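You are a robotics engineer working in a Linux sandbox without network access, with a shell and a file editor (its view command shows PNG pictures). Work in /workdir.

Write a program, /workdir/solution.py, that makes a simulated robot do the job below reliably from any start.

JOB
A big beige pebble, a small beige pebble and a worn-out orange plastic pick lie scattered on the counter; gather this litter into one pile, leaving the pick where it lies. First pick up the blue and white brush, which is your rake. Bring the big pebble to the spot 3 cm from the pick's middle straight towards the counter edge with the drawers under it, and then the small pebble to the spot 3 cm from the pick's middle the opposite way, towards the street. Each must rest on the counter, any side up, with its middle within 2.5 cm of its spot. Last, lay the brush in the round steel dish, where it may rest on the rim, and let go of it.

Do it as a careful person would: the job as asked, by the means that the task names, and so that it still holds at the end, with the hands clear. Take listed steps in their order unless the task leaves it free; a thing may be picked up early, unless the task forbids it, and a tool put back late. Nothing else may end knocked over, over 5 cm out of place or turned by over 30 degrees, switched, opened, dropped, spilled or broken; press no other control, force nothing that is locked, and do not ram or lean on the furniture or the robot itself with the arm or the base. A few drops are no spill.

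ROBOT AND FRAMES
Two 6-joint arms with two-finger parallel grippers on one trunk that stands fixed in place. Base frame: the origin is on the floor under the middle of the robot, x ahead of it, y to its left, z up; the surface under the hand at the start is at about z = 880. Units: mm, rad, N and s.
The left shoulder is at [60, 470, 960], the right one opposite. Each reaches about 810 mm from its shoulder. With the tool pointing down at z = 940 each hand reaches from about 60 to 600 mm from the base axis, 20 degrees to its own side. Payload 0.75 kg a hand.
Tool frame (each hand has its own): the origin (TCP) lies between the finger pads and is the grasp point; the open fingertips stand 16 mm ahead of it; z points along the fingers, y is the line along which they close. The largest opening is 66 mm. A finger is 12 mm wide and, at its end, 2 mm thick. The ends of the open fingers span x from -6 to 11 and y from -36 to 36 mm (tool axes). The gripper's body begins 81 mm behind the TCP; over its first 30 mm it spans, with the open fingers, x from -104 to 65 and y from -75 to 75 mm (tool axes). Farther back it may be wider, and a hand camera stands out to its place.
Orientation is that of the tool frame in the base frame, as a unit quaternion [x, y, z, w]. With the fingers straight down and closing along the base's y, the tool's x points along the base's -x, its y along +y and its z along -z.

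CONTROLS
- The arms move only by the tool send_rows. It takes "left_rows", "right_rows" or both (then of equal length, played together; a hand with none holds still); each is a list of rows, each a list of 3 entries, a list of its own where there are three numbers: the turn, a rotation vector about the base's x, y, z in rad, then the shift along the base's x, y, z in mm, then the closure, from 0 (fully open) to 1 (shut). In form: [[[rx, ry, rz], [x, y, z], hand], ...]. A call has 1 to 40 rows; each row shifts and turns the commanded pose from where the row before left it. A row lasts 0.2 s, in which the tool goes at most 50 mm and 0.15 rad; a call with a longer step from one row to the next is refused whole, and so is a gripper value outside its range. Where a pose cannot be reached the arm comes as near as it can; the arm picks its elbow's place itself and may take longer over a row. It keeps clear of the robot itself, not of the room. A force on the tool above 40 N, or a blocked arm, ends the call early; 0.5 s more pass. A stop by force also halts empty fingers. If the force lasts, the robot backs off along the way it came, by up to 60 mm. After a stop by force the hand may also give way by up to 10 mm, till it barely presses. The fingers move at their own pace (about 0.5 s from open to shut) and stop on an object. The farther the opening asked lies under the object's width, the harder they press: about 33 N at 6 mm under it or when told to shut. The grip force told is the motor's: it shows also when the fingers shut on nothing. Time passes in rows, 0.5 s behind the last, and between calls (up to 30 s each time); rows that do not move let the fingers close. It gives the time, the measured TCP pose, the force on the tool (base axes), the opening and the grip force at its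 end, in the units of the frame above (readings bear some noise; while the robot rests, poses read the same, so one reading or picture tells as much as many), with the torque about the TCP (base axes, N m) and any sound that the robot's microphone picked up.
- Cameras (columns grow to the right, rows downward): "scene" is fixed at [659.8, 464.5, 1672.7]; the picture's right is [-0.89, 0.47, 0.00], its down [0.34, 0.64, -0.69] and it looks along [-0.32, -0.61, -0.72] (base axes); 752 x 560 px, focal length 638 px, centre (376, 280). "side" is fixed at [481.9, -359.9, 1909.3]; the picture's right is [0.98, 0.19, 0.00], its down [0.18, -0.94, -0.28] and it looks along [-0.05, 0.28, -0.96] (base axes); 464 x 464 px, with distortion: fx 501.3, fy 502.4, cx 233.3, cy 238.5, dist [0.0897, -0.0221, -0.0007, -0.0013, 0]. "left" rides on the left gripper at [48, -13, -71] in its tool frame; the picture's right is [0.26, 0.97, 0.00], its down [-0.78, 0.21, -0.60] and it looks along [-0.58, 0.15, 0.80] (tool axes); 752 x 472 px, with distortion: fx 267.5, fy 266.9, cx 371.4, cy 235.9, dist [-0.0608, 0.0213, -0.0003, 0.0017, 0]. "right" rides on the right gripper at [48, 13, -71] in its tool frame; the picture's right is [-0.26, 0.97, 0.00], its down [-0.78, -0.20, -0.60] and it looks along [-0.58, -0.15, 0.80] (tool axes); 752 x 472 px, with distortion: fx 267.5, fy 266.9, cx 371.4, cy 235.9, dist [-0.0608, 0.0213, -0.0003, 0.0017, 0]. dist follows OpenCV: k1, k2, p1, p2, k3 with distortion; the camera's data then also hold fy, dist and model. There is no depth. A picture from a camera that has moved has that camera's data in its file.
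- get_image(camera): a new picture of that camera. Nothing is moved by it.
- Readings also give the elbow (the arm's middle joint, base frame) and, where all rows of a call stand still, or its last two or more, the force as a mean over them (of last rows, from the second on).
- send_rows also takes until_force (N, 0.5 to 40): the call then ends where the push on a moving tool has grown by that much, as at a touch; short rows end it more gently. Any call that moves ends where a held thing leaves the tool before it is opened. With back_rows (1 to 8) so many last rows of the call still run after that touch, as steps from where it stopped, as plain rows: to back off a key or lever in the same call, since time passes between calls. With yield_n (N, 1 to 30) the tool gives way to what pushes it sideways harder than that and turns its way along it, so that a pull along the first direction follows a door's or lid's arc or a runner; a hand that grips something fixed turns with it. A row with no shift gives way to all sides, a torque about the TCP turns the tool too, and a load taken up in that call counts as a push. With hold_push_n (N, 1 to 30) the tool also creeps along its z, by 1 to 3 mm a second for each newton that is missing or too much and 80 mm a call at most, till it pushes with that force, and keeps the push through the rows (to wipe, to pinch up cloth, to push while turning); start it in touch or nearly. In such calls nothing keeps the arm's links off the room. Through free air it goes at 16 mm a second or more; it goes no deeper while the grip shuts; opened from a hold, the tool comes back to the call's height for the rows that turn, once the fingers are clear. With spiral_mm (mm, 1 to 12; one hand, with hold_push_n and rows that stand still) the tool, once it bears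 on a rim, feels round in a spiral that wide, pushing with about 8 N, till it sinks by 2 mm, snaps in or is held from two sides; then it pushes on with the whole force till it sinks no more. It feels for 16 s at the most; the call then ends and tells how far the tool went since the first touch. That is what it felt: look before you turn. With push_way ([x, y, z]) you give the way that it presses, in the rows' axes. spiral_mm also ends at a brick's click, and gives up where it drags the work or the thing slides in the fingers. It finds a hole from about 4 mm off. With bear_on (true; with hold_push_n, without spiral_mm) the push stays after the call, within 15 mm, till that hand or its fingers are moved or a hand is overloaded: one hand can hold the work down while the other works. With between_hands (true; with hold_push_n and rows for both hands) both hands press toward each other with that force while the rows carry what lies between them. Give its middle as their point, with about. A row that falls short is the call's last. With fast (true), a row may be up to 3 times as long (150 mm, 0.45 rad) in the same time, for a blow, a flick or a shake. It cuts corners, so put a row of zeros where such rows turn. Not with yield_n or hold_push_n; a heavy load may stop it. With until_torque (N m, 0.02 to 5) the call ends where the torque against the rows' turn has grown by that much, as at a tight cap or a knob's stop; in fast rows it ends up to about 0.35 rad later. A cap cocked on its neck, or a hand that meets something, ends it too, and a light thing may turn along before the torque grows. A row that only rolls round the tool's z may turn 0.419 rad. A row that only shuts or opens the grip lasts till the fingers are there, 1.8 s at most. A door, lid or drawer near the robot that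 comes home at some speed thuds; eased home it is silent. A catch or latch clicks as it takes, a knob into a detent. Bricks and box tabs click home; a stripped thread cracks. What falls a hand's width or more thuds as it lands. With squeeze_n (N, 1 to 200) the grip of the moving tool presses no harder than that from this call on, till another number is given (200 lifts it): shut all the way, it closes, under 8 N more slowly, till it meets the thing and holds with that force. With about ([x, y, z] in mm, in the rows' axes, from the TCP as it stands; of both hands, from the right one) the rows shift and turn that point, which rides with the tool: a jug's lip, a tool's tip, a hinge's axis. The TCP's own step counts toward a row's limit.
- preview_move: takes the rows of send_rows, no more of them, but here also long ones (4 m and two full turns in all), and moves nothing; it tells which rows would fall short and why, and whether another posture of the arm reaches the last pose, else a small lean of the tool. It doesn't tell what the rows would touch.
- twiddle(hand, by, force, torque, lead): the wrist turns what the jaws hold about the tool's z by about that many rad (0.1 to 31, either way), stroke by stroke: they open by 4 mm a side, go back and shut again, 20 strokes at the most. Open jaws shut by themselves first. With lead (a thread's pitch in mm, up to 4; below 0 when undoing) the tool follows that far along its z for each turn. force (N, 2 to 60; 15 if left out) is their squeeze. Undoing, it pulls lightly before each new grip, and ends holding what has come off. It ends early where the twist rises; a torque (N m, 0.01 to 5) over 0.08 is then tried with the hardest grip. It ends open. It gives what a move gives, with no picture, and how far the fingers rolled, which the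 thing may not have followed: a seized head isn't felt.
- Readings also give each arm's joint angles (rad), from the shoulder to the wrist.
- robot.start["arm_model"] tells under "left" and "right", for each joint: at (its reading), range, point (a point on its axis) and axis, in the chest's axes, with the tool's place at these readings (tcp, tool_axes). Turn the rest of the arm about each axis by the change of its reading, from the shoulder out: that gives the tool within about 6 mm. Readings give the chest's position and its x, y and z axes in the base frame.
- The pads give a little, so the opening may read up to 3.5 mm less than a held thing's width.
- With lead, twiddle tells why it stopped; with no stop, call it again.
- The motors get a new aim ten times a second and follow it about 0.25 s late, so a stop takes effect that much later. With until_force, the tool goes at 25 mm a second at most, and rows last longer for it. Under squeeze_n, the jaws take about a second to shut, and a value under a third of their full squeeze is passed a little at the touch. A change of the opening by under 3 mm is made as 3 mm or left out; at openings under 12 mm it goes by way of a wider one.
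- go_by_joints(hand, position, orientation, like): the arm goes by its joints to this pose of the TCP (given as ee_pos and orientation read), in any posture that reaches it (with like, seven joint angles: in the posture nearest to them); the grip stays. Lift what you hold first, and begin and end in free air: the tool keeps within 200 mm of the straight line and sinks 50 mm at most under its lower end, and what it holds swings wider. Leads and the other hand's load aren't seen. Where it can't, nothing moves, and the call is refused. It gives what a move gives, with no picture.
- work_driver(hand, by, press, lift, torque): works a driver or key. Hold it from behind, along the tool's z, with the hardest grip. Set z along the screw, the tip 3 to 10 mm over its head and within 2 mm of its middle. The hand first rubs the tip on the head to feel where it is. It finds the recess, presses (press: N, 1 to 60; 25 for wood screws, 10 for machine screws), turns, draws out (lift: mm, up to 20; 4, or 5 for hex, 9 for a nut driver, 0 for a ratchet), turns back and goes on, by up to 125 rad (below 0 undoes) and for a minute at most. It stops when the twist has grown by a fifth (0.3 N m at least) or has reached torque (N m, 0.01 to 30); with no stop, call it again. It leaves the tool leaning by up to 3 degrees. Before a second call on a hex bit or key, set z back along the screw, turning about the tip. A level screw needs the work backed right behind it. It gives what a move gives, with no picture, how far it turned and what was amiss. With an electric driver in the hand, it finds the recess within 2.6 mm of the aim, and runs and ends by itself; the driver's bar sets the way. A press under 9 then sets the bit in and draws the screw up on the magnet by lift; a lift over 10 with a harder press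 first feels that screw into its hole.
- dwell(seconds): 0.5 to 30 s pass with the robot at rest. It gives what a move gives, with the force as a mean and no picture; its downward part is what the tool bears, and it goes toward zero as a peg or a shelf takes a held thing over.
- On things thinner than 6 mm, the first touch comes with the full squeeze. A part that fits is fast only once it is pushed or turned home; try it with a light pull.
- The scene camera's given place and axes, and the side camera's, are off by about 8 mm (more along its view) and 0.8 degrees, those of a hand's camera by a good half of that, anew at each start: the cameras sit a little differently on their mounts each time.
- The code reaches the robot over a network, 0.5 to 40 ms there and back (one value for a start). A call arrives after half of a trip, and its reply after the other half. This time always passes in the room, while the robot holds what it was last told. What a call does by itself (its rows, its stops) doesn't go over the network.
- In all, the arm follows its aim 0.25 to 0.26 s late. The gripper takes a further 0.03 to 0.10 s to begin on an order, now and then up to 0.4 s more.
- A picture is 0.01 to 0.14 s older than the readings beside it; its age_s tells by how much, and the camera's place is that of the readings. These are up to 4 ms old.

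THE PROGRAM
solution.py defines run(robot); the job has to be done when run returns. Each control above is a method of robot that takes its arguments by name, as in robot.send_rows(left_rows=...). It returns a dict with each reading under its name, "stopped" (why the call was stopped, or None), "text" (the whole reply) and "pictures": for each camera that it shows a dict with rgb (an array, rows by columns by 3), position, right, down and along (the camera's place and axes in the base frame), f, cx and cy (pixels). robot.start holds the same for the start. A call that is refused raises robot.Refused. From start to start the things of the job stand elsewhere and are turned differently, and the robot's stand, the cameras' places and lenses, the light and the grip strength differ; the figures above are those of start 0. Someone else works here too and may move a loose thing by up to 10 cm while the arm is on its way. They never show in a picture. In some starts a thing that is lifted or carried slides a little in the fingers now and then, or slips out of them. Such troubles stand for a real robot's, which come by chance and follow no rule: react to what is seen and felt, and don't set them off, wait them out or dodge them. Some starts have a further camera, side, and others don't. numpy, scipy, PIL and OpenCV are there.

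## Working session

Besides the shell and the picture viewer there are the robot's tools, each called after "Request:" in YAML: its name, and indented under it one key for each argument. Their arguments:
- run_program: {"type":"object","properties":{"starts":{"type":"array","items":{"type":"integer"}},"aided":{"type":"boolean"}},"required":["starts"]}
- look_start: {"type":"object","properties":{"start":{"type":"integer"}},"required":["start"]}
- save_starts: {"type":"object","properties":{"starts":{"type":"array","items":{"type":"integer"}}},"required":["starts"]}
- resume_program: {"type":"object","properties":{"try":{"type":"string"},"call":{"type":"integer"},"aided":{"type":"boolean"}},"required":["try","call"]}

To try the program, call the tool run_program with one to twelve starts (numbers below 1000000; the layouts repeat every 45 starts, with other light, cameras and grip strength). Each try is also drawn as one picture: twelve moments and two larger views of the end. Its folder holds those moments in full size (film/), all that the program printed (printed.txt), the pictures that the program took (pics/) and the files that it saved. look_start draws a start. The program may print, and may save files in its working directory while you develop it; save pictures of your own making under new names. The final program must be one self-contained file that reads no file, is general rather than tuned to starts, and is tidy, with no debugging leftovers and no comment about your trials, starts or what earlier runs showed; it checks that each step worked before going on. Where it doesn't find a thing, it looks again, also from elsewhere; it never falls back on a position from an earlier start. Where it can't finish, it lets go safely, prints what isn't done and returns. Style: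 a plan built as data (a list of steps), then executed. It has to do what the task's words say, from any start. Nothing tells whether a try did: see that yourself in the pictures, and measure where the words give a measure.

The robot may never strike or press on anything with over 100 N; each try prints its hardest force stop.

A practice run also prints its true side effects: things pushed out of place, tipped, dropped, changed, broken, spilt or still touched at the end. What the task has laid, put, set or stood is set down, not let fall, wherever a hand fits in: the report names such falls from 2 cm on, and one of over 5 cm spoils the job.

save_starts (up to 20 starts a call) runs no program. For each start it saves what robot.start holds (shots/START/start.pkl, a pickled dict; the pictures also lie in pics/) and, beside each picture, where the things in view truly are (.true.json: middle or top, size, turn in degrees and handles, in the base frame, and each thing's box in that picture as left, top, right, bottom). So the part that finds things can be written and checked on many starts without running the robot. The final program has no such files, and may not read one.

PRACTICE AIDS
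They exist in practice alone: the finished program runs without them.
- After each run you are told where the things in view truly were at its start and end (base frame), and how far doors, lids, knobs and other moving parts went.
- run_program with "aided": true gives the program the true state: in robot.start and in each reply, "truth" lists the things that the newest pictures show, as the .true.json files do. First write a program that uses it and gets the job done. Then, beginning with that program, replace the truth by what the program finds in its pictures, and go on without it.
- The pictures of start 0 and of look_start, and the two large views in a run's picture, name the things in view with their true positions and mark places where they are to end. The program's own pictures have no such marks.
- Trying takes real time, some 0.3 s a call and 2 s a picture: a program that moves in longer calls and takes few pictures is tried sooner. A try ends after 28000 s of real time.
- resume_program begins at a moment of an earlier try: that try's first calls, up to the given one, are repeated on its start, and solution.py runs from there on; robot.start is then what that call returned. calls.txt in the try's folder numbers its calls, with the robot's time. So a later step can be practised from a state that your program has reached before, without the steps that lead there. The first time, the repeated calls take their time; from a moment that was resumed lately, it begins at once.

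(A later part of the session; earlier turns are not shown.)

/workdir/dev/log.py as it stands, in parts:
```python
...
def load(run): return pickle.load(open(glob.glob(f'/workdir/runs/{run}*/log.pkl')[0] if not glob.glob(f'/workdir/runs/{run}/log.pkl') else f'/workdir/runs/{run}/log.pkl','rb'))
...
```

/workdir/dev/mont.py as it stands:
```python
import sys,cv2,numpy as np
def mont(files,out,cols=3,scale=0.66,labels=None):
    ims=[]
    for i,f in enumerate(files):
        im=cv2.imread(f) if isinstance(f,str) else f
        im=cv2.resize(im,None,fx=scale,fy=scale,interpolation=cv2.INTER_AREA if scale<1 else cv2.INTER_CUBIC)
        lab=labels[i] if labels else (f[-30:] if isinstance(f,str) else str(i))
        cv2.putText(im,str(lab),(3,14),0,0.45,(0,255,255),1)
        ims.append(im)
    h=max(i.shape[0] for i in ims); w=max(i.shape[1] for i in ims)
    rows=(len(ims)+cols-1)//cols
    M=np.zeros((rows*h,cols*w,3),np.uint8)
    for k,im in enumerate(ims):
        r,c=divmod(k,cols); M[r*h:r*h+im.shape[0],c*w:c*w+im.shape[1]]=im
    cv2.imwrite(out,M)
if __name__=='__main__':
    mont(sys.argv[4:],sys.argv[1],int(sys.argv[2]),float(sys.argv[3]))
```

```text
truly, at the end (base frame, mm): board brush middle [624.0, -260.0, 922.0], turned -4.0 degrees; pebble middle [363.0, -280.0, 885.0], turned 156.0 degrees; repair counter middle [686.0, 126.0, 441.0], turned -90.0 degrees; pebble middle [427.0, -279.0, 884.0], turned -48.0 degrees; steel parts dish middle [654.0, -262.0, 901.0], turned -173.0 degrees; orange opening pick middle [394.0, -281.0, 880.0], turned -90.0 degrees; cleaning alcohol bottle middle [655.0, -128.0, 986.0], turned 180.0 degrees; lid middle [655.0, -128.0, 1090.0], turned 180.0 degrees; heater temperature dial middle [596.0, -510.0, 917.0],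 turned to 0.0 degrees (shut -135.0, open 135.0); tool drawer middle [467.0, -63.0, 761.0], slid to 0.0 (shut 0.0, open 340.0); screen heater middle [675.0, -485.0, 926.0], turned -90.0 degrees; ticket drawer middle [465.0, -515.0, 752.0], slid to 0.0 (shut 0.0, open 340.0); contact cleaner can middle [750.0, -122.0, 977.0], turned 180.0 degrees; lid middle [750.0, -122.0, 1070.0], turned 180.0 degrees; white usb cable middle [673.0, 0.0, 885.0]; screen cleaner trigger middle [605.0, -639.0, 1060.0], turned to -0.0 degrees (shut 0.0, open 20.0)
truly, parts that move: heater temperature dial turns from -135 (shut) to 135 (open) degrees: 0 at the start, 0 to 0 on the way, 0 at the end; tool drawer slides from 0 (shut) to 340 (open) mm: 0 at the start, 0 to 0 on the way, 0 at the end; heater switch turns from -9 (shut) to 9 (open) degrees: -9 at the start, -9 to -9 on the way, -9 at the end; screen cleaner trigger turns from 0 (shut) to 20 (open) degrees: -0 at the start, -0 to -0 on the way, -0 at the end; ticket drawer slides from 0 (shut) to 340 (open) mm: 0 at the start, 0 to 0 on the way, 0 at the end; hutch socket switch turns from -8 (shut) to 8 (open) degrees: -8 at the start, -8 to -8 on the way, -8 at the end; battery drawer slides from 0 (shut) to 340 (open) mm: 0 at the start, 0 to 0 on the way, 0 at the end
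Both pebbles lie by the pick and the brush lies in the dish.

start 55: the program ran to its end; ended at 149 s after 70 calls; force stops 0; side effects: board brush lies in screw dish, not on its rim; picture: runs/011_start55/film.png
truly, at the start (base frame, mm): board brush middle [401.0, -372.0, 888.0], turned -61.0 degrees; pebble middle [243.0, -18.0, 885.0], turned -33.0 degrees; repair counter middle [636.0, 176.0, 441.0], turned -90.0 degrees; pebble middle [362.0, -40.0, 884.0], turned -89.0 degrees; steel parts dish middle [567.0, -212.0, 901.0], turned -81.0 degrees; orange opening pick middle [321.0, -215.0, 880.0], turned -90.0 degrees; tool drawer middle [417.0, -13.0, 761.0], slid to 0.0 (shut 0.0, open 340.0); lid middle [605.0, -78.0, 1090.0], turned 180.0 degrees; cleaning alcohol bottle middle [605.0, -78.0, 986.0], turned 180.0 degrees; yellowed printed case middle [574.0, 154.0, 885.0], turned -91.0 degrees; white usb cable middle [623.0, 50.0, 885.0]; heater temperature dial middle [546.0, -460.0, 917.0], turned to 0.0 degrees (shut -135.0, open 135.0); heater switch middle [550.0, -508.0, 918.0], turned to -9.0 degrees (shut -9.0, open 9.0); lid middle [700.0, -72.0, 1070.0], turned 180.0 degrees; screen heater middle [625.0, -435.0, 926.0], turned -90.0 degrees; contact cleaner can middle [700.0, -72.0, 977.0], turned 180.0 degrees
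truly, at the end (base frame, mm): board brush middle [401.0, -372.0, 888.0], turned -61.0 degrees; pebble middle [243.0, -18.0, 885.0], turned -33.0 degrees; repair counter middle [636.0, 176.0, 441.0], turned -90.0 degrees; pebble middle [362.0, -40.0, 884.0], turned -89.0 degrees; steel parts dish middle [567.0, -212.0, 901.0], turned -81.0 degrees; orange opening pick middle [321.0, -215.0, 880.0], turned -90.0 degrees; heater temperature dial middle [546.0, -460.0, 917.0], turned to 0.0 degrees (shut -135.0, open 135.0); ticket drawer middle [415.0, -465.0, 752.0], slid to 0.0 (shut 0.0, open 340.0); heater switch middle [550.0, -508.0, 918.0], turned to -9.0 degrees (shut -9.0, open 9.0)
truly, parts that move: tool drawer slides from 0 (shut) to 340 (open) mm: 0 at the start, 0 to 0 on the way, 0 at the end; heater temperature dial turns from -135 (shut) to 135 (open) degrees: 0 at the start, 0 to 0 on the way, 0 at the end; heater switch turns from -9 (shut) to 9 (open) degrees: -9 at the start, -9 to -9 on the way, -9 at the end; ticket drawer slides from 0 (shut) to 340 (open) mm: 0 at the start, 0 to 0 on the way, 0 at the end; hutch socket switch turns from -8 (shut) to 8 (open) degrees: -8 at the start, -8 to -8 on the way, -8 at the end; screen cleaner trigger turns from 0 (shut) to 20 (open) degrees: -0 at the start, -0 to -0 on the way, -0 at the end; battery drawer slides from 0 (shut) to 340 (open) mm: 0 at the start, 0 to 0 on the way, 0 at the end
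Trying again: not all things were seen on the counter.
Trying again: not all things were seen on the counter.
Trying again: the arm was stopped (stopped in row 10 (right hand): the arm was blocked; the commanded pose is now the measured one).
Trying again: the arm was stopped (stopped in row 4 (right hand): the arm was blocked; the commanded pose is now the measured one).
Trying again: the arm was stopped (stopped in row 4 (right hand): the arm was blocked; the commanded pose is now the measured one).
Trying again: the arm was stopped (stopped in row 4 (right hand): the arm was blocked; the commanded pose is now the measured one).
Trying again: the arm was stopped (stopped in row 4 (right hand): the arm was blocked; the commanded pose is now the measured one).
Trying again: the arm was stopped (stopped in row 4 (right hand): the arm was blocked; the commanded pose is now the measured one).
Trying again: the arm was stopped (stopped in row 4 (right hand): the arm was blocked (upper arm on something outside); the commanded pose is now the measured one).
Stopped: the arm was stopped (stopped in row 3 (right hand): the arm was blocked (upper arm on something outside); the commanded pose is now the measured one). Not done: find the litter and the brush; find the dish; pick up the brush; rake the big pebble to its spot; rake the small pebble to its spot; lay the brush in the dish; see that the pile still holds; draw the hand clear.

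start 56: the program ran to its end; ended at 259 s after 142 calls; force stops 0; side effects: none; picture: runs/011_start56/film.png
truly, at the start (base frame, mm): board brush middle [265.0, -349.0, 888.0], turned -115.0 degrees; pebble middle [356.0, 154.0, 885.0], turned 159.0 degrees; repair counter middle [636.0, 176.0, 441.0], turned -90.0 degrees; pebble middle [471.0, 90.0, 884.0], turned -3.0 degrees; steel parts dish middle [640.0, -214.0, 901.0], turned 93.0 degrees; orange opening pick middle [391.0, -21.0, 880.0], turned -90.0 degrees; yellowed printed case middle [574.0, 154.0, 885.0], turned -91.0 degrees; lid middle [605.0, -78.0, 1090.0], turned 180.0 degrees; white usb cable middle [623.0, 50.0, 885.0]; cleaning alcohol bottle middle [605.0, -78.0, 986.0], turned -180.0 degrees; silver foil battery middle [625.0, 249.0, 885.0], turned -109.0 degrees; usb cable plug middle [681.0, 64.0, 884.0], turned -128.0 degrees; lid middle [700.0, -72.0, 1070.0], turned 180.0 degrees; heater temperature dial middle [546.0, -460.0, 917.0], turned to 0.0 degrees (shut -135.0, open 135.0); contact cleaner can middle [700.0, -72.0, 977.0], turned 180.0 degrees; gold precision screwdriver middle [610.0, 366.0, 885.0], turned 96.0 degrees
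truly, at the end (base frame, mm): board brush middle [602.0, -212.0, 923.0], turned -4.0 degrees; pebble middle [358.0, -19.0, 885.0], turned -168.0 degrees; repair counter middle [636.0, 176.0, 441.0], turned -90.0 degrees; pebble middle [426.0, -21.0, 884.0], turned 9.0 degrees; steel parts dish middle [640.0, -214.0, 901.0], turned 93.0 degrees; orange opening pick middle [391.0, -21.0, 880.0], turned -90.0 degrees; cleaning alcohol bottle middle [605.0, -78.0, 986.0], turned -180.0 degrees; lid middle [605.0, -78.0, 1090.0], turned 180.0 degrees; white usb cable middle [623.0, 50.0, 885.0]; yellowed printed case middle [574.0, 154.0, 885.0], turned -91.0 degrees; contact cleaner can middle [700.0, -72.0, 977.0], turned 180.0 degrees; usb cable plug middle [681.0, 64.0, 884.0], turned -128.0 degrees; lid middle [700.0, -72.0, 1070.0], turned 180.0 degrees; silver foil battery middle [625.0, 249.0, 885.0], turned -109.0 degrees; small cable plug middle [740.0, 129.0, 883.0], turned -83.0 degrees; white battery middle [726.0, 191.0, 885.0], turned -66.0 degrees
truly, parts that move: heater temperature dial turns from -135 (shut) to 135 (open) degrees: 0 at the start, 0 to 0 on the way, 0 at the end; heater switch turns from -9 (shut) to 9 (open) degrees: -9 at the start, -9 to -9 on the way, -9 at the end; screen cleaner trigger turns from 0 (shut) to 20 (open) degrees: -0 at the start, -0 to -0 on the way, -0 at the end; ticket drawer slides from 0 (shut) to 340 (open) mm: 0 at the start, 0 to 0 on the way, 0 at the end; hutch socket switch turns from -8 (shut) to 8 (open) degrees: -8 at the start, -8 to -8 on the way, -8 at the end; tool drawer slides from 0 (shut) to 340 (open) mm: 0 at the start, 0 to 0 on the way, 0 at the end; battery drawer slides from 0 (shut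) to 340 (open) mm: 0 at the start, 0 to 0 on the way, 0 at the end
Both pebbles lie by the pick and the brush lies in the dish.

start 57: the program ran to its end; ended at 249 s after 137 calls; force stops 0; side effects: none; picture: runs/011_start57/film.png
truly, at the start (base frame, mm): board brush middle [370.0, -132.0, 888.0], turned -151.0 degrees; pebble middle [258.0, 39.0, 885.0], turned -45.0 degrees; repair counter middle [636.0, 226.0, 441.0], turned -90.0 degrees; pebble middle [452.0, 166.0, 884.0], turned 175.0 degrees; steel parts dish middle [579.0, -189.0, 901.0], turned -89.0 degrees; orange opening pick middle [419.0, 19.0, 880.0], turned -90.0 degrees; yellowed printed case middle [574.0, 204.0, 885.0], turned -91.0 degrees; lid middle [605.0, -28.0, 1090.0], turned 180.0 degrees; cleaning alcohol bottle middle [605.0, -28.0, 986.0], turned -180.0 degrees; white usb cable middle [623.0, 100.0, 885.0]; usb cable plug middle [681.0, 114.0, 884.0], turned -128.0 degrees; heater temperature dial middle [546.0, -410.0, 917.0], turned to 0.0 degrees (shut -135.0, open 135.0); silver foil battery middle [625.0, 299.0, 885.0], turned -109.0 degrees; lid middle [700.0, -22.0, 1070.0], turned 180.0 degrees; contact cleaner can middle [700.0, -22.0, 977.0], turned 180.0 degrees; screen heater middle [625.0, -385.0, 926.0], turned -90.0 degrees
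truly, at the end (base frame, mm): board brush middle [547.0, -182.0, 922.0], turned -15.0 degrees; pebble middle [386.0, 18.0, 885.0], turned -97.0 degrees; repair counter middle [636.0, 226.0, 441.0], turned -90.0 degrees; pebble middle [455.0, 17.0, 884.0], turned 170.0 degrees; steel parts dish middle [579.0, -189.0, 901.0], turned -89.0 degrees; orange opening pick middle [419.0, 19.0, 880.0], turned -90.0 degrees; cleaning alcohol bottle middle [605.0, -28.0, 986.0], turned -180.0 degrees; lid middle [605.0, -28.0, 1090.0], turned 180.0 degrees; white usb cable middle [623.0, 100.0, 885.0]; yellowed printed case middle [574.0, 204.0, 885.0], turned -91.0 degrees; contact cleaner can middle [700.0, -22.0, 977.0], turned 180.0 degrees; usb cable plug middle [681.0, 114.0, 884.0], turned -128.0 degrees; lid middle [700.0, -22.0, 1070.0], turned 180.0 degrees; silver foil battery middle [625.0, 299.0, 885.0], turned -109.0 degrees; small cable plug middle [740.0, 179.0, 883.0], turned -83.0 degrees; sim eject pin middle [630.0, 308.0, 884.0], turned 121.0 degrees
truly, parts that move: heater temperature dial turns from -135 (shut) to 135 (open) degrees: 0 at the start, 0 to 0 on the way, 0 at the end; ticket drawer slides from 0 (shut) to 340 (open) mm: 0 at the start, 0 to 0 on the way, 0 at the end; screen cleaner trigger turns from 0 (shut) to 20 (open) degrees: -0 at the start, -0 to -0 on the way, -0 at the end; heater switch turns from -9 (shut) to 9 (open) degrees: -9 at the start, -9 to -9 on the way, -9 at the end; hutch socket switch turns from -8 (shut) to 8 (open) degrees: -8 at the start, -8 to -8 on the way, -8 at the end; tool drawer slides from 0 (shut) to 340 (open) mm: 0 at the start, 0 to 0 on the way, 0 at the end; battery drawer slides from 0 (shut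) to 340 (open) mm: 0 at the start, 0 to 0 on the way, 0 at the end
Trying again: the fingers did not close on the brush.
Both pebbles lie by the pick and the brush lies in the dish.

start 58: the program ran to its end; ended at 322 s after 188 calls; force stops 0; side effects: none; picture: runs/011_start58/film.png
truly, at the start (base frame, mm): board brush middle [384.0, -231.0, 888.0], turned -44.0 degrees; pebble middle [340.0, 8.0, 885.0], turned 179.0 degrees; repair counter middle [686.0, 126.0, 441.0], turned -90.0 degrees; pebble middle [354.0, 58.0, 884.0], turned 174.0 degrees; steel parts dish middle [640.0, -245.0, 901.0], turned -90.0 degrees; orange opening pick middle [537.0, -102.0, 880.0], turned -90.0 degrees; lid middle [655.0, -128.0, 1090.0], turned 180.0 degrees; tool drawer middle [467.0, -63.0, 761.0], slid to 0.0 (shut 0.0, open 340.0); yellowed printed case middle [624.0, 104.0, 885.0], turned -91.0 degrees; cleaning alcohol bottle middle [655.0, -128.0, 986.0], turned -180.0 degrees; white usb cable middle [673.0, 0.0, 885.0]; silver foil battery middle [675.0, 199.0, 885.0], turned -109.0 degrees
truly, at the end (base frame, mm): board brush middle [611.0, -237.0, 922.0], turned -19.0 degrees; pebble middle [503.0, -105.0, 885.0], turned 146.0 degrees; repair counter middle [686.0, 126.0, 441.0], turned -90.0 degrees; pebble middle [576.0, -102.0, 884.0], turned -101.0 degrees; steel parts dish middle [640.0, -245.0, 901.0], turned -90.0 degrees; orange opening pick middle [537.0, -102.0, 880.0], turned -90.0 degrees; cleaning alcohol bottle middle [655.0, -128.0, 986.0], turned -180.0 degrees; lid middle [655.0, -128.0, 1090.0], turned 180.0 degrees; white usb cable middle [673.0, 0.0, 885.0]; tool drawer middle [467.0, -63.0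, 761.0], slid to 0.0 (shut 0.0, open 340.0); contact cleaner can middle [750.0, -122.0, 977.0], turned 180.0 degrees; lid middle [750.0, -122.0, 1070.0], turned 180.0 degrees; yellowed printed case middle [624.0, 104.0, 885.0], turned -91.0 degrees; usb cable plug middle [731.0, 14.0, 884.0], turned -128.0 degrees; hutch socket switch middle [810.0, -307.0, 985.0], turned to -8.0 degrees (shut -8.0, open 8.0); small cable plug middle [790.0, 79.0, 883.0], turned -83.0 degrees
truly, parts that move: tool drawer slides from 0 (shut) to 340 (open) mm: 0 at the start, 0 to 0 on the way, 0 at the end; heater temperature dial turns from -135 (shut) to 135 (open) degrees: 0 at the start, 0 to 0 on the way, 0 at the end; heater switch turns from -9 (shut) to 9 (open) degrees: -9 at the start, -9 to -9 on the way, -9 at the end; screen cleaner trigger turns from 0 (shut) to 20 (open) degrees: -0 at the start, -0 to -0 on the way, -0 at the end; ticket drawer slides from 0 (shut) to 340 (open) mm: 0 at the start, 0 to 0 on the way, 0 at the end; hutch socket switch turns from -8 (shut) to 8 (open) degrees: -8 at the start, -8 to -8 on the way, -8 at the end; battery drawer slides from 0 (shut) to 340 (open) mm: 0 at the start, 0 to 0 on the way, 0 at the end
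Trying again: not all things were seen on the counter.
Both pebbles lie by the pick and the brush lies in the dish.

start 59: the program ran to its end; ended at 253 s after 152 calls; force stops 0; side effects: none; picture: runs/011_start59/film.png
truly, at the start (base frame, mm): board brush middle [337.0, -334.0, 888.0], turned 27.0 degrees; pebble middle [327.0, 24.0, 885.0], turned 69.0 degrees; repair counter middle [636.0, 226.0, 441.0], turned -90.0 degrees; pebble middle [324.0, 153.0, 884.0], turned -15.0 degrees; steel parts dish middle [523.0, -154.0, 901.0], turned -178.0 degrees; orange opening pick middle [463.0, -6.0, 880.0], turned -90.0 degrees; lid middle [605.0, -28.0, 1090.0], turned 180.0 degrees; tool drawer middle [417.0, 37.0, 761.0], slid to 0.0 (shut 0.0, open 340.0); cleaning alcohol bottle middle [605.0, -28.0, 986.0], turned -180.0 degrees; yellowed printed case middle [574.0, 204.0, 885.0], turned -91.0 degrees; white usb cable middle [623.0, 100.0, 885.0]; heater temperature dial middle [546.0, -410.0, 917.0], turned to 0.0 degrees (shut -135.0, open 135.0); lid middle [700.0, -22.0, 1070.0], turned 180.0 degrees; screen heater middle [625.0, -385.0, 926.0], turned -90.0 degrees; contact cleaner can middle [700.0, -22.0, 977.0], turned 180.0 degrees; usb cable plug middle [681.0, 114.0, 884.0], turned -128.0 degrees
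truly, at the end (base frame, mm): board brush middle [501.0, -133.0, 921.0], turned -38.0 degrees; pebble middle [430.0, -7.0, 885.0], turned 74.0 degrees; repair counter middle [636.0, 226.0, 441.0], turned -90.0 degrees; pebble middle [492.0, -7.0, 884.0], turned -87.0 degrees; steel parts dish middle [523.0, -154.0, 901.0], turned -178.0 degrees; orange opening pick middle [463.0, -6.0, 880.0], turned -90.0 degrees; cleaning alcohol bottle middle [605.0, -28.0, 986.0], turned -180.0 degrees; lid middle [605.0, -28.0, 1090.0], turned 180.0 degrees; tool drawer middle [417.0, 37.0, 761.0], slid to 0.0 (shut 0.0, open 340.0); white usb cable middle [623.0, 100.0, 885.0]; contact cleaner can middle [700.0, -22.0, 977.0], turned 180.0 degrees; lid middle [700.0, -22.0, 1070.0], turned 180.0 degrees; yellowed printed case middle [574.0, 204.0, 885.0], turned -91.0 degrees; usb cable plug middle [681.0, 114.0, 884.0], turned -128.0 degrees; battery drawer middle [416.0, 37.0, 618.0], slid to 0.0 (shut 0.0, open 340.0); small cable plug middle [740.0, 179.0, 883.0], turned -83.0 degrees
truly, parts that move: tool drawer slides from 0 (shut) to 340 (open) mm: 0 at the start, 0 to 0 on the way, 0 at the end; heater temperature dial turns from -135 (shut) to 135 (open) degrees: 0 at the start, 0 to 0 on the way, 0 at the end; ticket drawer slides from 0 (shut) to 340 (open) mm: 0 at the start, 0 to 0 on the way, 0 at the end; screen cleaner trigger turns from 0 (shut) to 20 (open) degrees: -0 at the start, -0 to -0 on the way, -0 at the end; heater switch turns from -9 (shut) to 9 (open) degrees: -9 at the start, -9 to -9 on the way, -9 at the end; battery drawer slides from 0 (shut) to 340 (open) mm: 0 at the start, 0 to 0 on the way, 0 at the end; hutch socket switch turns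 from -8 (shut) to 8 (open) degrees: -8 at the start, -8 to -8 on the way, -8 at the end
Both pebbles lie by the pick and the brush lies in the dish.

start 60: the program ran to its end; ended at 349 s after 205 calls; force stops 0; side effects: none; picture: runs/011_start60/film.png
truly, at the start (base frame, mm): board brush middle [310.0, -161.0, 888.0], turned 87.0 degrees; pebble middle [458.0, 17.0, 885.0], turned 155.0 degrees; repair counter middle [686.0, 226.0, 441.0], turned -90.0 degrees; pebble middle [372.0, 100.0, 884.0], turned -96.0 degrees; steel parts dish middle [640.0, -145.0, 901.0], turned -90.0 degrees; orange opening pick middle [378.0, -95.0, 880.0], turned -90.0 degrees; tool drawer middle [467.0, 37.0, 761.0], slid to 0.0 (shut 0.0, open 340.0); lid middle [655.0, -28.0, 1090.0], turned 180.0 degrees; cleaning alcohol bottle middle [655.0, -28.0, 986.0], turned -180.0 degrees; yellowed printed case middle [624.0, 204.0, 885.0], turned -91.0 degrees; heater temperature dial middle [596.0, -410.0, 917.0], turned to 0.0 degrees (shut -135.0, open 135.0); white usb cable middle [673.0, 100.0, 885.0]; ticket drawer middle [466.0, -415.0, 752.0], slid to 0.0 (shut 0.0, open 340.0); heater switch middle [600.0, -458.0, 918.0], turned to -9.0 degrees (shut -9.0, open 9.0); screen heater middle [675.0, -385.0, 926.0], turned -90.0 degrees
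truly, at the end (base frame, mm): board brush middle [610.0, -149.0, 922.0], turned 9.0 degrees; pebble middle [349.0, -95.0, 885.0], turned 153.0 degrees; repair counter middle [686.0, 226.0, 441.0], turned -90.0 degrees; pebble middle [416.0, -94.0, 884.0], turned 170.0 degrees; steel parts dish middle [640.0, -145.0, 901.0], turned -90.0 degrees; orange opening pick middle [378.0, -95.0, 880.0], turned -90.0 degrees; cleaning alcohol bottle middle [655.0, -28.0, 986.0], turned -180.0 degrees; tool drawer middle [467.0, 37.0, 761.0], slid to 0.0 (shut 0.0, open 340.0); lid middle [655.0, -28.0, 1090.0], turned 180.0 degrees; white usb cable middle [673.0, 100.0, 885.0]; contact cleaner can middle [750.0, -22.0, 977.0], turned 180.0 degrees; lid middle [750.0, -22.0, 1070.0], turned 180.0 degrees; yellowed printed case middle [624.0, 204.0, 885.0], turned -91.0 degrees; heater temperature dial middle [596.0, -410.0, 917.0], turned to 0.0 degrees (shut -135.0, open 135.0); battery drawer middle [466.0, 37.0, 618.0], slid to 0.0 (shut 0.0, open 340.0); usb cable plug middle [731.0, 114.0, 884.0], turned -128.0 degrees
truly, parts that move: tool drawer slides from 0 (shut) to 340 (open) mm: 0 at the start, 0 to 0 on the way, 0 at the end; heater temperature dial turns from -135 (shut) to 135 (open) degrees: 0 at the start, 0 to 0 on the way, 0 at the end; ticket drawer slides from 0 (shut) to 340 (open) mm: 0 at the start, 0 to 0 on the way, 0 at the end; heater switch turns from -9 (shut) to 9 (open) degrees: -9 at the start, -9 to -9 on the way, -9 at the end; screen cleaner trigger turns from 0 (shut) to 20 (open) degrees: -0 at the start, -0 to -0 on the way, -0 at the end; hutch socket switch turns from -8 (shut) to 8 (open) degrees: -8 at the start, -8 to -8 on the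 way, -8 at the end; battery drawer slides from 0 (shut) to 340 (open) mm: 0 at the start, 0 to 0 on the way, 0 at the end
Trying again: the brush has slipped out of the fingers.
Trying again: the brush has slipped out of the fingers.
Trying again: the dish does not show under the brush.
Both pebbles lie by the pick and the brush lies in the dish.

start 61: the program ran to its end; ended at 243 s after 158 calls; force stops 0; side effects: board brush lies in screw dish, not on its rim; picture: runs/011_start61/film.png
truly, at the start (base frame, mm): board brush middle [332.0, -265.0, 888.0], turned -116.0 degrees; pebble middle [401.0, 91.0, 885.0], turned -48.0 degrees; repair counter middle [686.0, 226.0, 441.0], turned -90.0 degrees; pebble middle [491.0, 102.0, 884.0], turned -10.0 degrees; steel parts dish middle [688.0, -173.0, 901.0], turned -176.0 degrees; orange opening pick middle [448.0, -70.0, 880.0], turned -90.0 degrees; tool drawer middle [467.0, 37.0, 761.0], slid to 0.0 (shut 0.0, open 340.0); lid middle [655.0, -28.0, 1090.0], turned 180.0 degrees; cleaning alcohol bottle middle [655.0, -28.0, 986.0], turned 180.0 degrees; yellowed printed case middle [624.0, 204.0, 885.0], turned -91.0 degrees; white usb cable middle [673.0, 100.0, 885.0]; heater temperature dial middle [596.0, -410.0, 917.0], turned to 0.0 degrees (shut -135.0, open 135.0)
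truly, at the end (base frame, mm): board brush middle [332.0, -270.0, 888.0], turned -117.0 degrees; pebble middle [401.0, 91.0, 885.0], turned -48.0 degrees; repair counter middle [686.0, 226.0, 441.0], turned -90.0 degrees; pebble middle [491.0, 102.0, 884.0], turned -10.0 degrees; steel parts dish middle [688.0, -173.0, 901.0], turned -176.0 degrees; orange opening pick middle [448.0, -70.0, 880.0], turned -90.0 degrees; ticket drawer middle [465.0, -415.0, 752.0], slid to 0.0 (shut 0.0, open 340.0); heater temperature dial middle [596.0, -410.0, 917.0], turned to 0.0 degrees (shut -135.0, open 135.0); heater switch middle [600.0, -458.0, 918.0], turned to -9.0 degrees (shut -9.0, open 9.0); tool drawer middle [467.0, 37.0, 761.0], slid to 0.0 (shut 0.0, open 340.0); cleaning alcohol bottle middle [655.0, -28.0, 986.0], turned 180.0 degrees; screen heater middle [675.0, -385.0, 926.0], turned -90.0 degrees; lid middle [655.0, -28.0, 1090.0], turned 180.0 degrees; screen cleaner trigger middle [605.0, -539.0, 1060.0], turned to -0.0 degrees (shut 0.0, open 20.0); screen cleaner middle [605.0, -570.0, 992.0], turned -90.0 degrees; contact cleaner can middle [750.0, -22.0, 977.0], turned 180.0 degrees
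truly, parts that move: tool drawer slides from 0 (shut) to 340 (open) mm: 0 at the start, 0 to 0 on the way, 0 at the end; heater temperature dial turns from -135 (shut) to 135 (open) degrees: 0 at the start, 0 to 0 on the way, 0 at the end; screen cleaner trigger turns from 0 (shut) to 20 (open) degrees: -0 at the start, -0 to -0 on the way, -0 at the end; heater switch turns from -9 (shut) to 9 (open) degrees: -9 at the start, -9 to -9 on the way, -9 at the end; ticket drawer slides from 0 (shut) to 340 (open) mm: 0 at the start, 0 to 0 on the way, 0 at the end; hutch socket switch turns from -8 (shut) to 8 (open) degrees: -8 at the start, -8 to -8 on the way, -8 at the end; battery drawer slides from 0 (shut) to 340 (open) mm: 0 at the start, 0 to 0 on the way, 0 at the end
Trying again: the fingers did not close on the brush.
Trying again: the fingers did not close on the brush.
Trying again: the fingers did not close on the brush.
Trying again: the fingers did not close on the brush.
Trying again: the fingers did not close on the brush.
Trying again: the fingers did not close on the brush.
Trying again: the fingers did not close on the brush.
Trying again: the fingers did not close on the brush.
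Trying again: the fingers did not close on the brush.
Stopped: the fingers did not close on the brush. Not done: pick up the brush; rake the big pebble to its spot; rake the small pebble to its spot; lay the brush in the dish; see that the pile still holds; draw the hand clear.

start 63: the program ran to its end; ended at 340 s after 208 calls; force stops 0; side effects: none; picture: runs/011_start63/film.png
truly, at the start (base frame, mm): board brush middle [287.0, -453.0, 888.0], turned 140.0 degrees; pebble middle [368.0, 110.0, 885.0], turned -130.0 degrees; repair counter middle [636.0, 126.0, 441.0], turned -90.0 degrees; pebble middle [280.0, 46.0, 884.0], turned -79.0 degrees; steel parts dish middle [648.0, -265.0, 901.0], turned -95.0 degrees; orange opening pick middle [402.0, -67.0, 880.0], turned -90.0 degrees; lid middle [605.0, -128.0, 1090.0], turned 180.0 degrees; tool drawer middle [417.0, -63.0, 761.0], slid to 0.0 (shut 0.0, open 340.0); yellowed printed case middle [574.0, 104.0, 885.0], turned -91.0 degrees; heater temperature dial middle [546.0, -510.0, 917.0], turned to 0.0 degrees (shut -135.0, open 135.0); cleaning alcohol bottle middle [605.0, -128.0, 986.0], turned 180.0 degrees; white usb cable middle [623.0, 0.0, 885.0]; heater switch middle [550.0, -558.0, 918.0], turned to -9.0 degrees (shut -9.0, open 9.0); screen heater middle [625.0, -485.0, 926.0], turned -90.0 degrees; screen cleaner trigger middle [555.0, -639.0, 1060.0], turned to -0.0 degrees (shut 0.0, open 20.0); lid middle [700.0, -122.0, 1070.0], turned 180.0 degrees
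truly, at the end (base frame, mm): board brush middle [614.0, -267.0, 922.0], turned 0.0 degrees; pebble middle [371.0, -63.0, 885.0], turned -164.0 degrees; repair counter middle [636.0, 126.0, 441.0], turned -90.0 degrees; pebble middle [444.0, -69.0, 884.0], turned -33.0 degrees; steel parts dish middle [648.0, -265.0, 901.0], turned -95.0 degrees; orange opening pick middle [402.0, -67.0, 880.0], turned -90.0 degrees; cleaning alcohol bottle middle [605.0, -128.0, 986.0], turned 180.0 degrees; tool drawer middle [417.0, -63.0, 761.0], slid to 0.0 (shut 0.0, open 340.0); lid middle [605.0, -128.0, 1090.0], turned 180.0 degrees; white usb cable middle [623.0, 0.0, 885.0]; yellowed printed case middle [574.0, 104.0, 885.0], turned -91.0 degrees; contact cleaner can middle [700.0, -122.0, 977.0], turned 180.0 degrees; usb cable plug middle [681.0, 14.0, 884.0], turned -128.0 degrees; lid middle [700.0, -122.0, 1070.0], turned 180.0 degrees; battery drawer middle [416.0, -63.0, 618.0], slid to 0.0 (shut 0.0, open 340.0); silver foil battery middle [625.0, 199.0, 885.0], turned -109.0 degrees
truly, parts that move: tool drawer slides from 0 (shut) to 340 (open) mm: 0 at the start, 0 to 0 on the way, 0 at the end; heater temperature dial turns from -135 (shut) to 135 (open) degrees: 0 at the start, 0 to 0 on the way, 0 at the end; heater switch turns from -9 (shut) to 9 (open) degrees: -9 at the start, -9 to -9 on the way, -9 at the end; screen cleaner trigger turns from 0 (shut) to 20 (open) degrees: -0 at the start, -0 to -0 on the way, -0 at the end; hutch socket switch turns from -8 (shut) to 8 (open) degrees: -8 at the start, -8 to -8 on the way, -8 at the end; battery drawer slides from 0 (shut) to 340 (open) mm: 0 at the start, 0 to 0 on the way, 0 at the end
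Trying again: the fingers did not close on the brush.
Trying again: the dish does not show under the brush.
Both pebbles lie by the pick and the brush lies in the dish.

start 64: the program ran to its end; ended at 105 s after 51 calls; force stops 9, the hardest at 40 N; side effects: board brush lies in screw dish, not on its rim; pressed on wallx+ with the arm or base; picture: runs/011_start64/film.png
truly, at the start (base frame, mm): board brush middle [317.0, -284.0, 888.0], turned -78.0 degrees; pebble middle [282.0, 29.0, 885.0], turned 114.0 degrees; repair counter middle [636.0, 226.0, 441.0], turned -90.0 degrees; pebble middle [511.0, 13.0, 884.0], turned -94.0 degrees; steel parts dish middle [661.0, -169.0, 901.0], turned -180.0 degrees; orange opening pick middle [328.0, -42.0, 880.0], turned -90.0 degrees; heater temperature dial middle [546.0, -410.0, 917.0], turned to 0.0 degrees (shut -135.0, open 135.0); heater switch middle [550.0, -458.0, 918.0], turned to -9.0 degrees (shut -9.0, open 9.0); screen cleaner trigger middle [555.0, -539.0, 1060.0], turned to -0.0 degrees (shut 0.0, open 20.0); screen heater middle [625.0, -385.0, 926.0], turned -90.0 degrees; tool drawer middle [417.0, 37.0, 761.0], slid to 0.0 (shut 0.0, open 340.0); lid middle [605.0, -28.0, 1090.0], turned 180.0 degrees; cleaning alcohol bottle middle [605.0, -28.0, 986.0], turned -180.0 degrees; screen cleaner middle [555.0, -570.0, 992.0], turned -90.0 degrees; yellowed printed case middle [574.0, 204.0, 885.0], turned -91.0 degrees; white usb cable middle [623.0, 100.0, 885.0]
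truly, at the end (base frame, mm): board brush middle [290.0, -353.0, 888.0], turned -77.0 degrees; pebble middle [282.0, 29.0, 885.0], turned 114.0 degrees; repair counter middle [636.0, 226.0, 441.0], turned -90.0 degrees; pebble middle [511.0, 13.0, 884.0], turned -94.0 degrees; steel parts dish middle [661.0, -169.0, 901.0], turned -180.0 degrees; orange opening pick middle [328.0, -42.0, 880.0], turned -90.0 degrees; ticket drawer middle [416.0, -415.0, 752.0], slid to 0.0 (shut 0.0, open 340.0); heater temperature dial middle [546.0, -410.0, 917.0], turned to 0.0 degrees (shut -135.0, open 135.0); heater switch middle [550.0, -458.0, 918.0], turned to -9.0 degrees (shut -9.0, open 9.0); screen cleaner trigger middle [555.0, -539.0, 1060.0], turned to -0.0 degrees (shut 0.0, open 20.0)
truly, parts that move: heater temperature dial turns from -135 (shut) to 135 (open) degrees: 0 at the start, 0 to 0 on the way, 0 at the end; heater switch turns from -9 (shut) to 9 (open) degrees: -9 at the start, -9 to -9 on the way, -9 at the end; screen cleaner trigger turns from 0 (shut) to 20 (open) degrees: -0 at the start, -0 to -0 on the way, -0 at the end; tool drawer slides from 0 (shut) to 340 (open) mm: 0 at the start, 0 to 0 on the way, 0 at the end; hutch socket switch turns from -8 (shut) to 8 (open) degrees: -8 at the start, -8 to -8 on the way, -8 at the end; battery drawer slides from 0 (shut) to 340 (open) mm: 0 at the start, 0 to 0 on the way, 0 at the end; ticket drawer slides from 0 (shut) to 340 (open) mm: 0 at the start, 0 to 0 on the way, 0 at the end
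Trying again: the arm was stopped (stopped in row 12 (right hand): the arm was blocked (upper arm on something outside); the commanded pose is now the measured one).
Trying again: the arm was stopped (stopped in row 4 (right hand): the force on the tool passed its limit at 40 N (the readings are from after the stop); the commanded pose is now the measured one).
Trying again: the arm was stopped (stopped in row 4 (right hand): the force on the tool passed its limit at 40 N (the readings are from after the stop); the commanded pose is now the measured one).
Trying again: the arm was stopped (stopped in row 4 (right hand): the force on the tool passed its limit at 40 N (the readings are from after the stop); the commanded pose is now the measured one).
Trying again: the arm was stopped (stopped in row 4 (right hand): the force on the tool passed its limit at 40 N (the readings are from after the stop); the commanded pose is now the measured one).
Trying again: the arm was stopped (stopped in row 4 (right hand): the force on the tool passed its limit at 40 N (the readings are from after the stop); the commanded pose is now the measured one).
Trying again: the arm was stopped (stopped in row 4 (right hand): the force on the tool passed its limit at 40 N (the readings are from after the stop); the commanded pose is now the measured one).
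Trying again: the arm was stopped (stopped in row 4 (right hand): the force on the tool passed its limit at 40 N (the readings are from after the stop); the commanded pose is now the measured one).
Trying again: the arm was stopped (stopped in row 4 (right hand): the force on the tool passed its limit at 40 N (the readings are from after the stop); the commanded pose is now the measured one).
Stopped: the arm was stopped (stopped in row 4 (right hand): the force on the tool passed its limit at 40 N (the readings are from after the stop); the commanded pose is now the measured one). Not done: find the litter and the brush; find the dish; pick up the brush; rake the big pebble to its spot; rake the small pebble to its spot; lay the brush in the dish; see that the pile still holds; draw the hand clear.
```

```bash
cd /workdir && python3 dev/sum.py 011 | cut -c1-330 | grep -v "arm was stopped"; python3 - <<'E'
exec(open('/workdir/dev/log.py').read().split("if __name__")[0])
np.set_printoptions(precision=2)
for s in (49,51,55,64):
    L=load('011_start%d'%s); T={}; c=0
    for i,(n,k,r) in enumerate(L):
        for t in r.get('truth',[]):
            if t['name']=='repair counter': C=t
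        if n=='send_rows' and r['stopped'] and c<3:
            c+=1; print(s,i,C['centre'][:2],C['size'],'tcp',np.round(r['right_ee_pos']),'elbow',np.round(r['right_elbow']),'q',np.array(r['right_joint angles']),r['stopped'][25:80])
            if c==1: print('      prev',[(np.round(x['right_ee_pos']),np.round(x['right_elbow']),x['right_joint angles']) for m,_,x in L[:i] if m=='send_rows'][-1])
E
```

```text
011_start49  89s looks 12 strokes  | big 293 small 288 brush-dish 371 t0 |  |  | 38:): the force on the tool passed  40:d): the force on the tool passed 42:): the arm was blocked (upper ar 44:): the force on the tool passed  46:): the arm was blocked (upper ar 48:): the force on the tool passed  50:): the force on the tool passe
     
011_start51 102s looks 16 strokes  | big 398 small 154 brush-dish 310 t0 |  |  | 47:d): the force on the tool passed 49:): the arm was blocked (upper ar 54:): the arm was blocked (upper ar 56:): the arm was blocked (upper ar 58:): the arm was blocked (upper ar 60:): the arm was blocked (upper ar 62:): the arm was blocked (upper 
     
011_start52 345s looks 55 strokes bbbbbbbsssss | big 1 small 4 brush-dish 30 t13 |  | tip0.6 w13.7 | 
     12/50 17/50x2 19/49x12 28/48 30/48 32/48 36/48 35/48x2 36/49 36/48 36/49x4 41/50x3 29/71 42/50 -x3
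011_start55 149s looks 25 strokes  | big 203 small 175 brush-dish 231 t0 |  |  | 80:d): the arm was blocked; the com 82:): the arm was blocked; the comm 84:): the arm was blocked; the comm 86:): the arm was blocked; the comm 88:): the arm was blocked; the comm 90:): the arm was blocked; the comm 92:): the arm was blocked (upper 
     
011_start56 259s looks 43 strokes bbbss | big 4 small 5 brush-dish 38 t14 |  | tip-0.3 w13.8 | 
     30/38x2 30/39x5 32/38x5 37/37 39/37x3 42/36x3 -x2
011_start57 249s looks 41 strokes bbss | big 3 small 6 brush-dish 33 t17 |  | tip-0.8 w0.0 tip-0.8 w13.9 | 
     22/44x15 -x3
     T: the fingers did not close on the brush.
011_start58 322s looks 54 strokes bbbsssss | big 5 small 9 brush-dish 30 t13 |  | tip-0.6 w13.9 | 
     30/45x9 30/46x2 31/46x12 -x3
     T: not all things were seen on the counter.
011_start59 253s looks 42 strokes bbsss | big 3 small 1 brush-dish 30 t85 |  | tip-0.9 w13.6 tip-0.4 w14.0 | 
     34/41 34/40 36/40x3 39/40x4 41/40 46/39 46/40 -x2 28/41x4 28/39x2 -x2
011_start60 349s looks 56 strokes bbbsss | big 1 small 8 brush-dish 30 t14 |  | tip-0.5 w13.8 tip-0.2 w13.8 tip-1.2 w13.8 tip-0.7 w13.8 | 73:): the held thing left the tool; 206:): the held thing left the tool;
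     30/43x2 32/42 33/42 35/41 41/41 41/40 45/40x2 45/40? -x6 30/43 30/44x4 32/44 31/44x2 32/44x6 34/44 -x3
     T: the brush has slipped out of the fingers. T: the brush has slipped out of the fingers. T: the dish does not show under the brush.
011_start61 243s looks 38 strokes  | big 162 small 172 brush-dish 369 t0 |  | tip-0.5 w13.7 tip-0.3 w13.7 tip-0.5 w13.7 tip-0.7 w13.7 tip-0.6 w13.7 tip-0.6 w13.7 tip-0.7 w13.7 tip-0.8 w13.7 tip-0.6 w13.7 tip-0.5 w13.7 | 
     
     T: the fingers did not close on the brush. T: the fingers did not close on the brush. T: the fingers did not close on the brush. T: the fingers did not close on the brush. T: the fingers did not close on the brush. T: the fingers did not close on the brush. T: the fingers did not close on the brush. T: the fingers did not c
011_start63 340s looks 55 strokes bbbsss | big 4 small 12 brush-dish 34 t21 |  | tip-0.3 w13.6 tip-0.3 w13.6 tip-0.7 w13.6 tip-0.3 w14.1 | 
     37/39 40/39 46/37x2 -x2 34/38x4 34/39x2 35/39x4 35/40 33/40 37/39 39/38 41/38 44/37 44/37? -x5 32/44x4 33/44 -x2
     T: the fingers did not close on the brush. T: the dish does not show under the brush.
011_start64 105s looks 15 strokes  | big 73 small 163 brush-dish 414 t0 |  |  | 47:d): the arm was blocked (upper a 49:): the force on the tool passed  51:): the force on the tool passed  53:): the force on the tool passed  55:): the force on the tool passed  57:): the force on the tool passed  59:): the force on the tool passed
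     
49 38 [636.0, 176.0] [1753.0, 811.0, 882.0] tcp [411.  91. 979.] elbow [ 239. -262. 1096.] q [ 0.86  0.92  0.    0.54  0.56  1.25 -0.57] and): the force on the tool passed its limit at 40 N (t
      prev (array([415.,  91., 971.]), array([ 245., -264., 1090.]), [0.84, 0.937, 0.0, 0.539, 0.62, 1.241, -0.675])
49 40 [636.0, 176.0] [1753.0, 811.0, 882.0] tcp [ 201. -391. 1102.] elbow [ -45. -628. 1200.] q [ 0.98 -0.86  0.    2.16 -0.38  1.6   0.35] hand): the force on the tool passed its limit at 40 N (
49 42 [636.0, 176.0] [1753.0, 811.0, 882.0] tcp [ 202. -398. 1099.] elbow [ -47. -628. 1199.] q [ 0.98 -0.87  0.    2.17 -0.4   1.61  0.34] and): the arm was blocked (upper arm on something outsi
51 47 [636.0, 226.0] [1753.0, 811.0, 882.0] tcp [ 254. -356.  992.] elbow [ -52. -579. 1223.] q [ 0.77 -0.73  0.    2.49 -0.33  0.98  0.29] hand): the force on the tool passed its limit at 40 N (
      prev (array([ 394., -172.,  970.]), array([ 139., -382., 1242.]), [0.84, 0.201, 0.0, 1.649, -0.279, 1.108, 2.896])
51 49 [636.0, 226.0] [1753.0, 811.0, 882.0] tcp [ 236. -379. 1036.] elbow [ -75. -581. 1211.] q [ 0.69 -0.8   0.    2.35 -0.22  1.25 -0.21] and): the arm was blocked (upper arm on something outsi
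51 54 [636.0, 226.0] [1753.0, 811.0, 882.0] tcp [ 229. -386. 1042.] elbow [ -80. -582. 1208.] q [ 0.68 -0.82  0.    2.33 -0.21  1.3  -0.29] and): the arm was blocked (upper arm on something outsi
55 80 [636.0, 176.0] [1753.0, 811.0, 882.0] tcp [ 190. -267. 1044.] elbow [  27. -636. 1215.] q [ 1.38 -0.78  0.    2.41 -0.54  1.03  1.04] hand): the arm was blocked; the commanded pose is now t
      prev (array([ 340., -336.,  966.]), array([ -15., -517., 1253.]), [0.555, -0.489, 0.0, 2.548, -0.463, 0.387, 1.035])
55 82 [636.0, 176.0] [1753.0, 811.0, 882.0] tcp [ 187. -277. 1048.] elbow [  33. -637. 1215.] q [ 1.41 -0.78  0.    2.39 -0.55  1.13  1.12] and): the arm was blocked; the commanded pose is now th
55 84 [636.0, 176.0] [1753.0, 811.0, 882.0] tcp [ 185. -286. 1052.] elbow [  38. -637. 1215.] q [ 1.44 -0.78  0.    2.36 -0.56  1.22  1.19] and): the arm was blocked; the commanded pose is now th
64 47 [636.0, 226.0] [1753.0, 811.0, 882.0] tcp [ 176. -232. 1091.] elbow [  52. -582. 1244.] q [ 1.5  -0.57  0.    2.11 -0.54  1.3   0.92] hand): the arm was blocked (upper arm on something outs
      prev (array([286., -66., 971.]), array([  87., -405., 1258.]), [1.173, 0.037, 0.0, 2.011, -0.595, 0.475, 1.264])
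64 49 [636.0, 226.0] [1753.0, 811.0, 882.0] tcp [ 175. -263. 1074.] elbow [  53. -583. 1244.] q [ 1.51 -0.58  0.    2.15 -0.54  1.44  0.81] and): the force on the tool passed its limit at 40 N (t
64 51 [636.0, 226.0] [1753.0, 811.0, 882.0] tcp [ 174. -286. 1064.] elbow [  53. -583. 1244.] q [ 1.51 -0.58  0.    2.18 -0.54  1.53  0.72] and): the force on the tool passed its limit at 40 N (t
```

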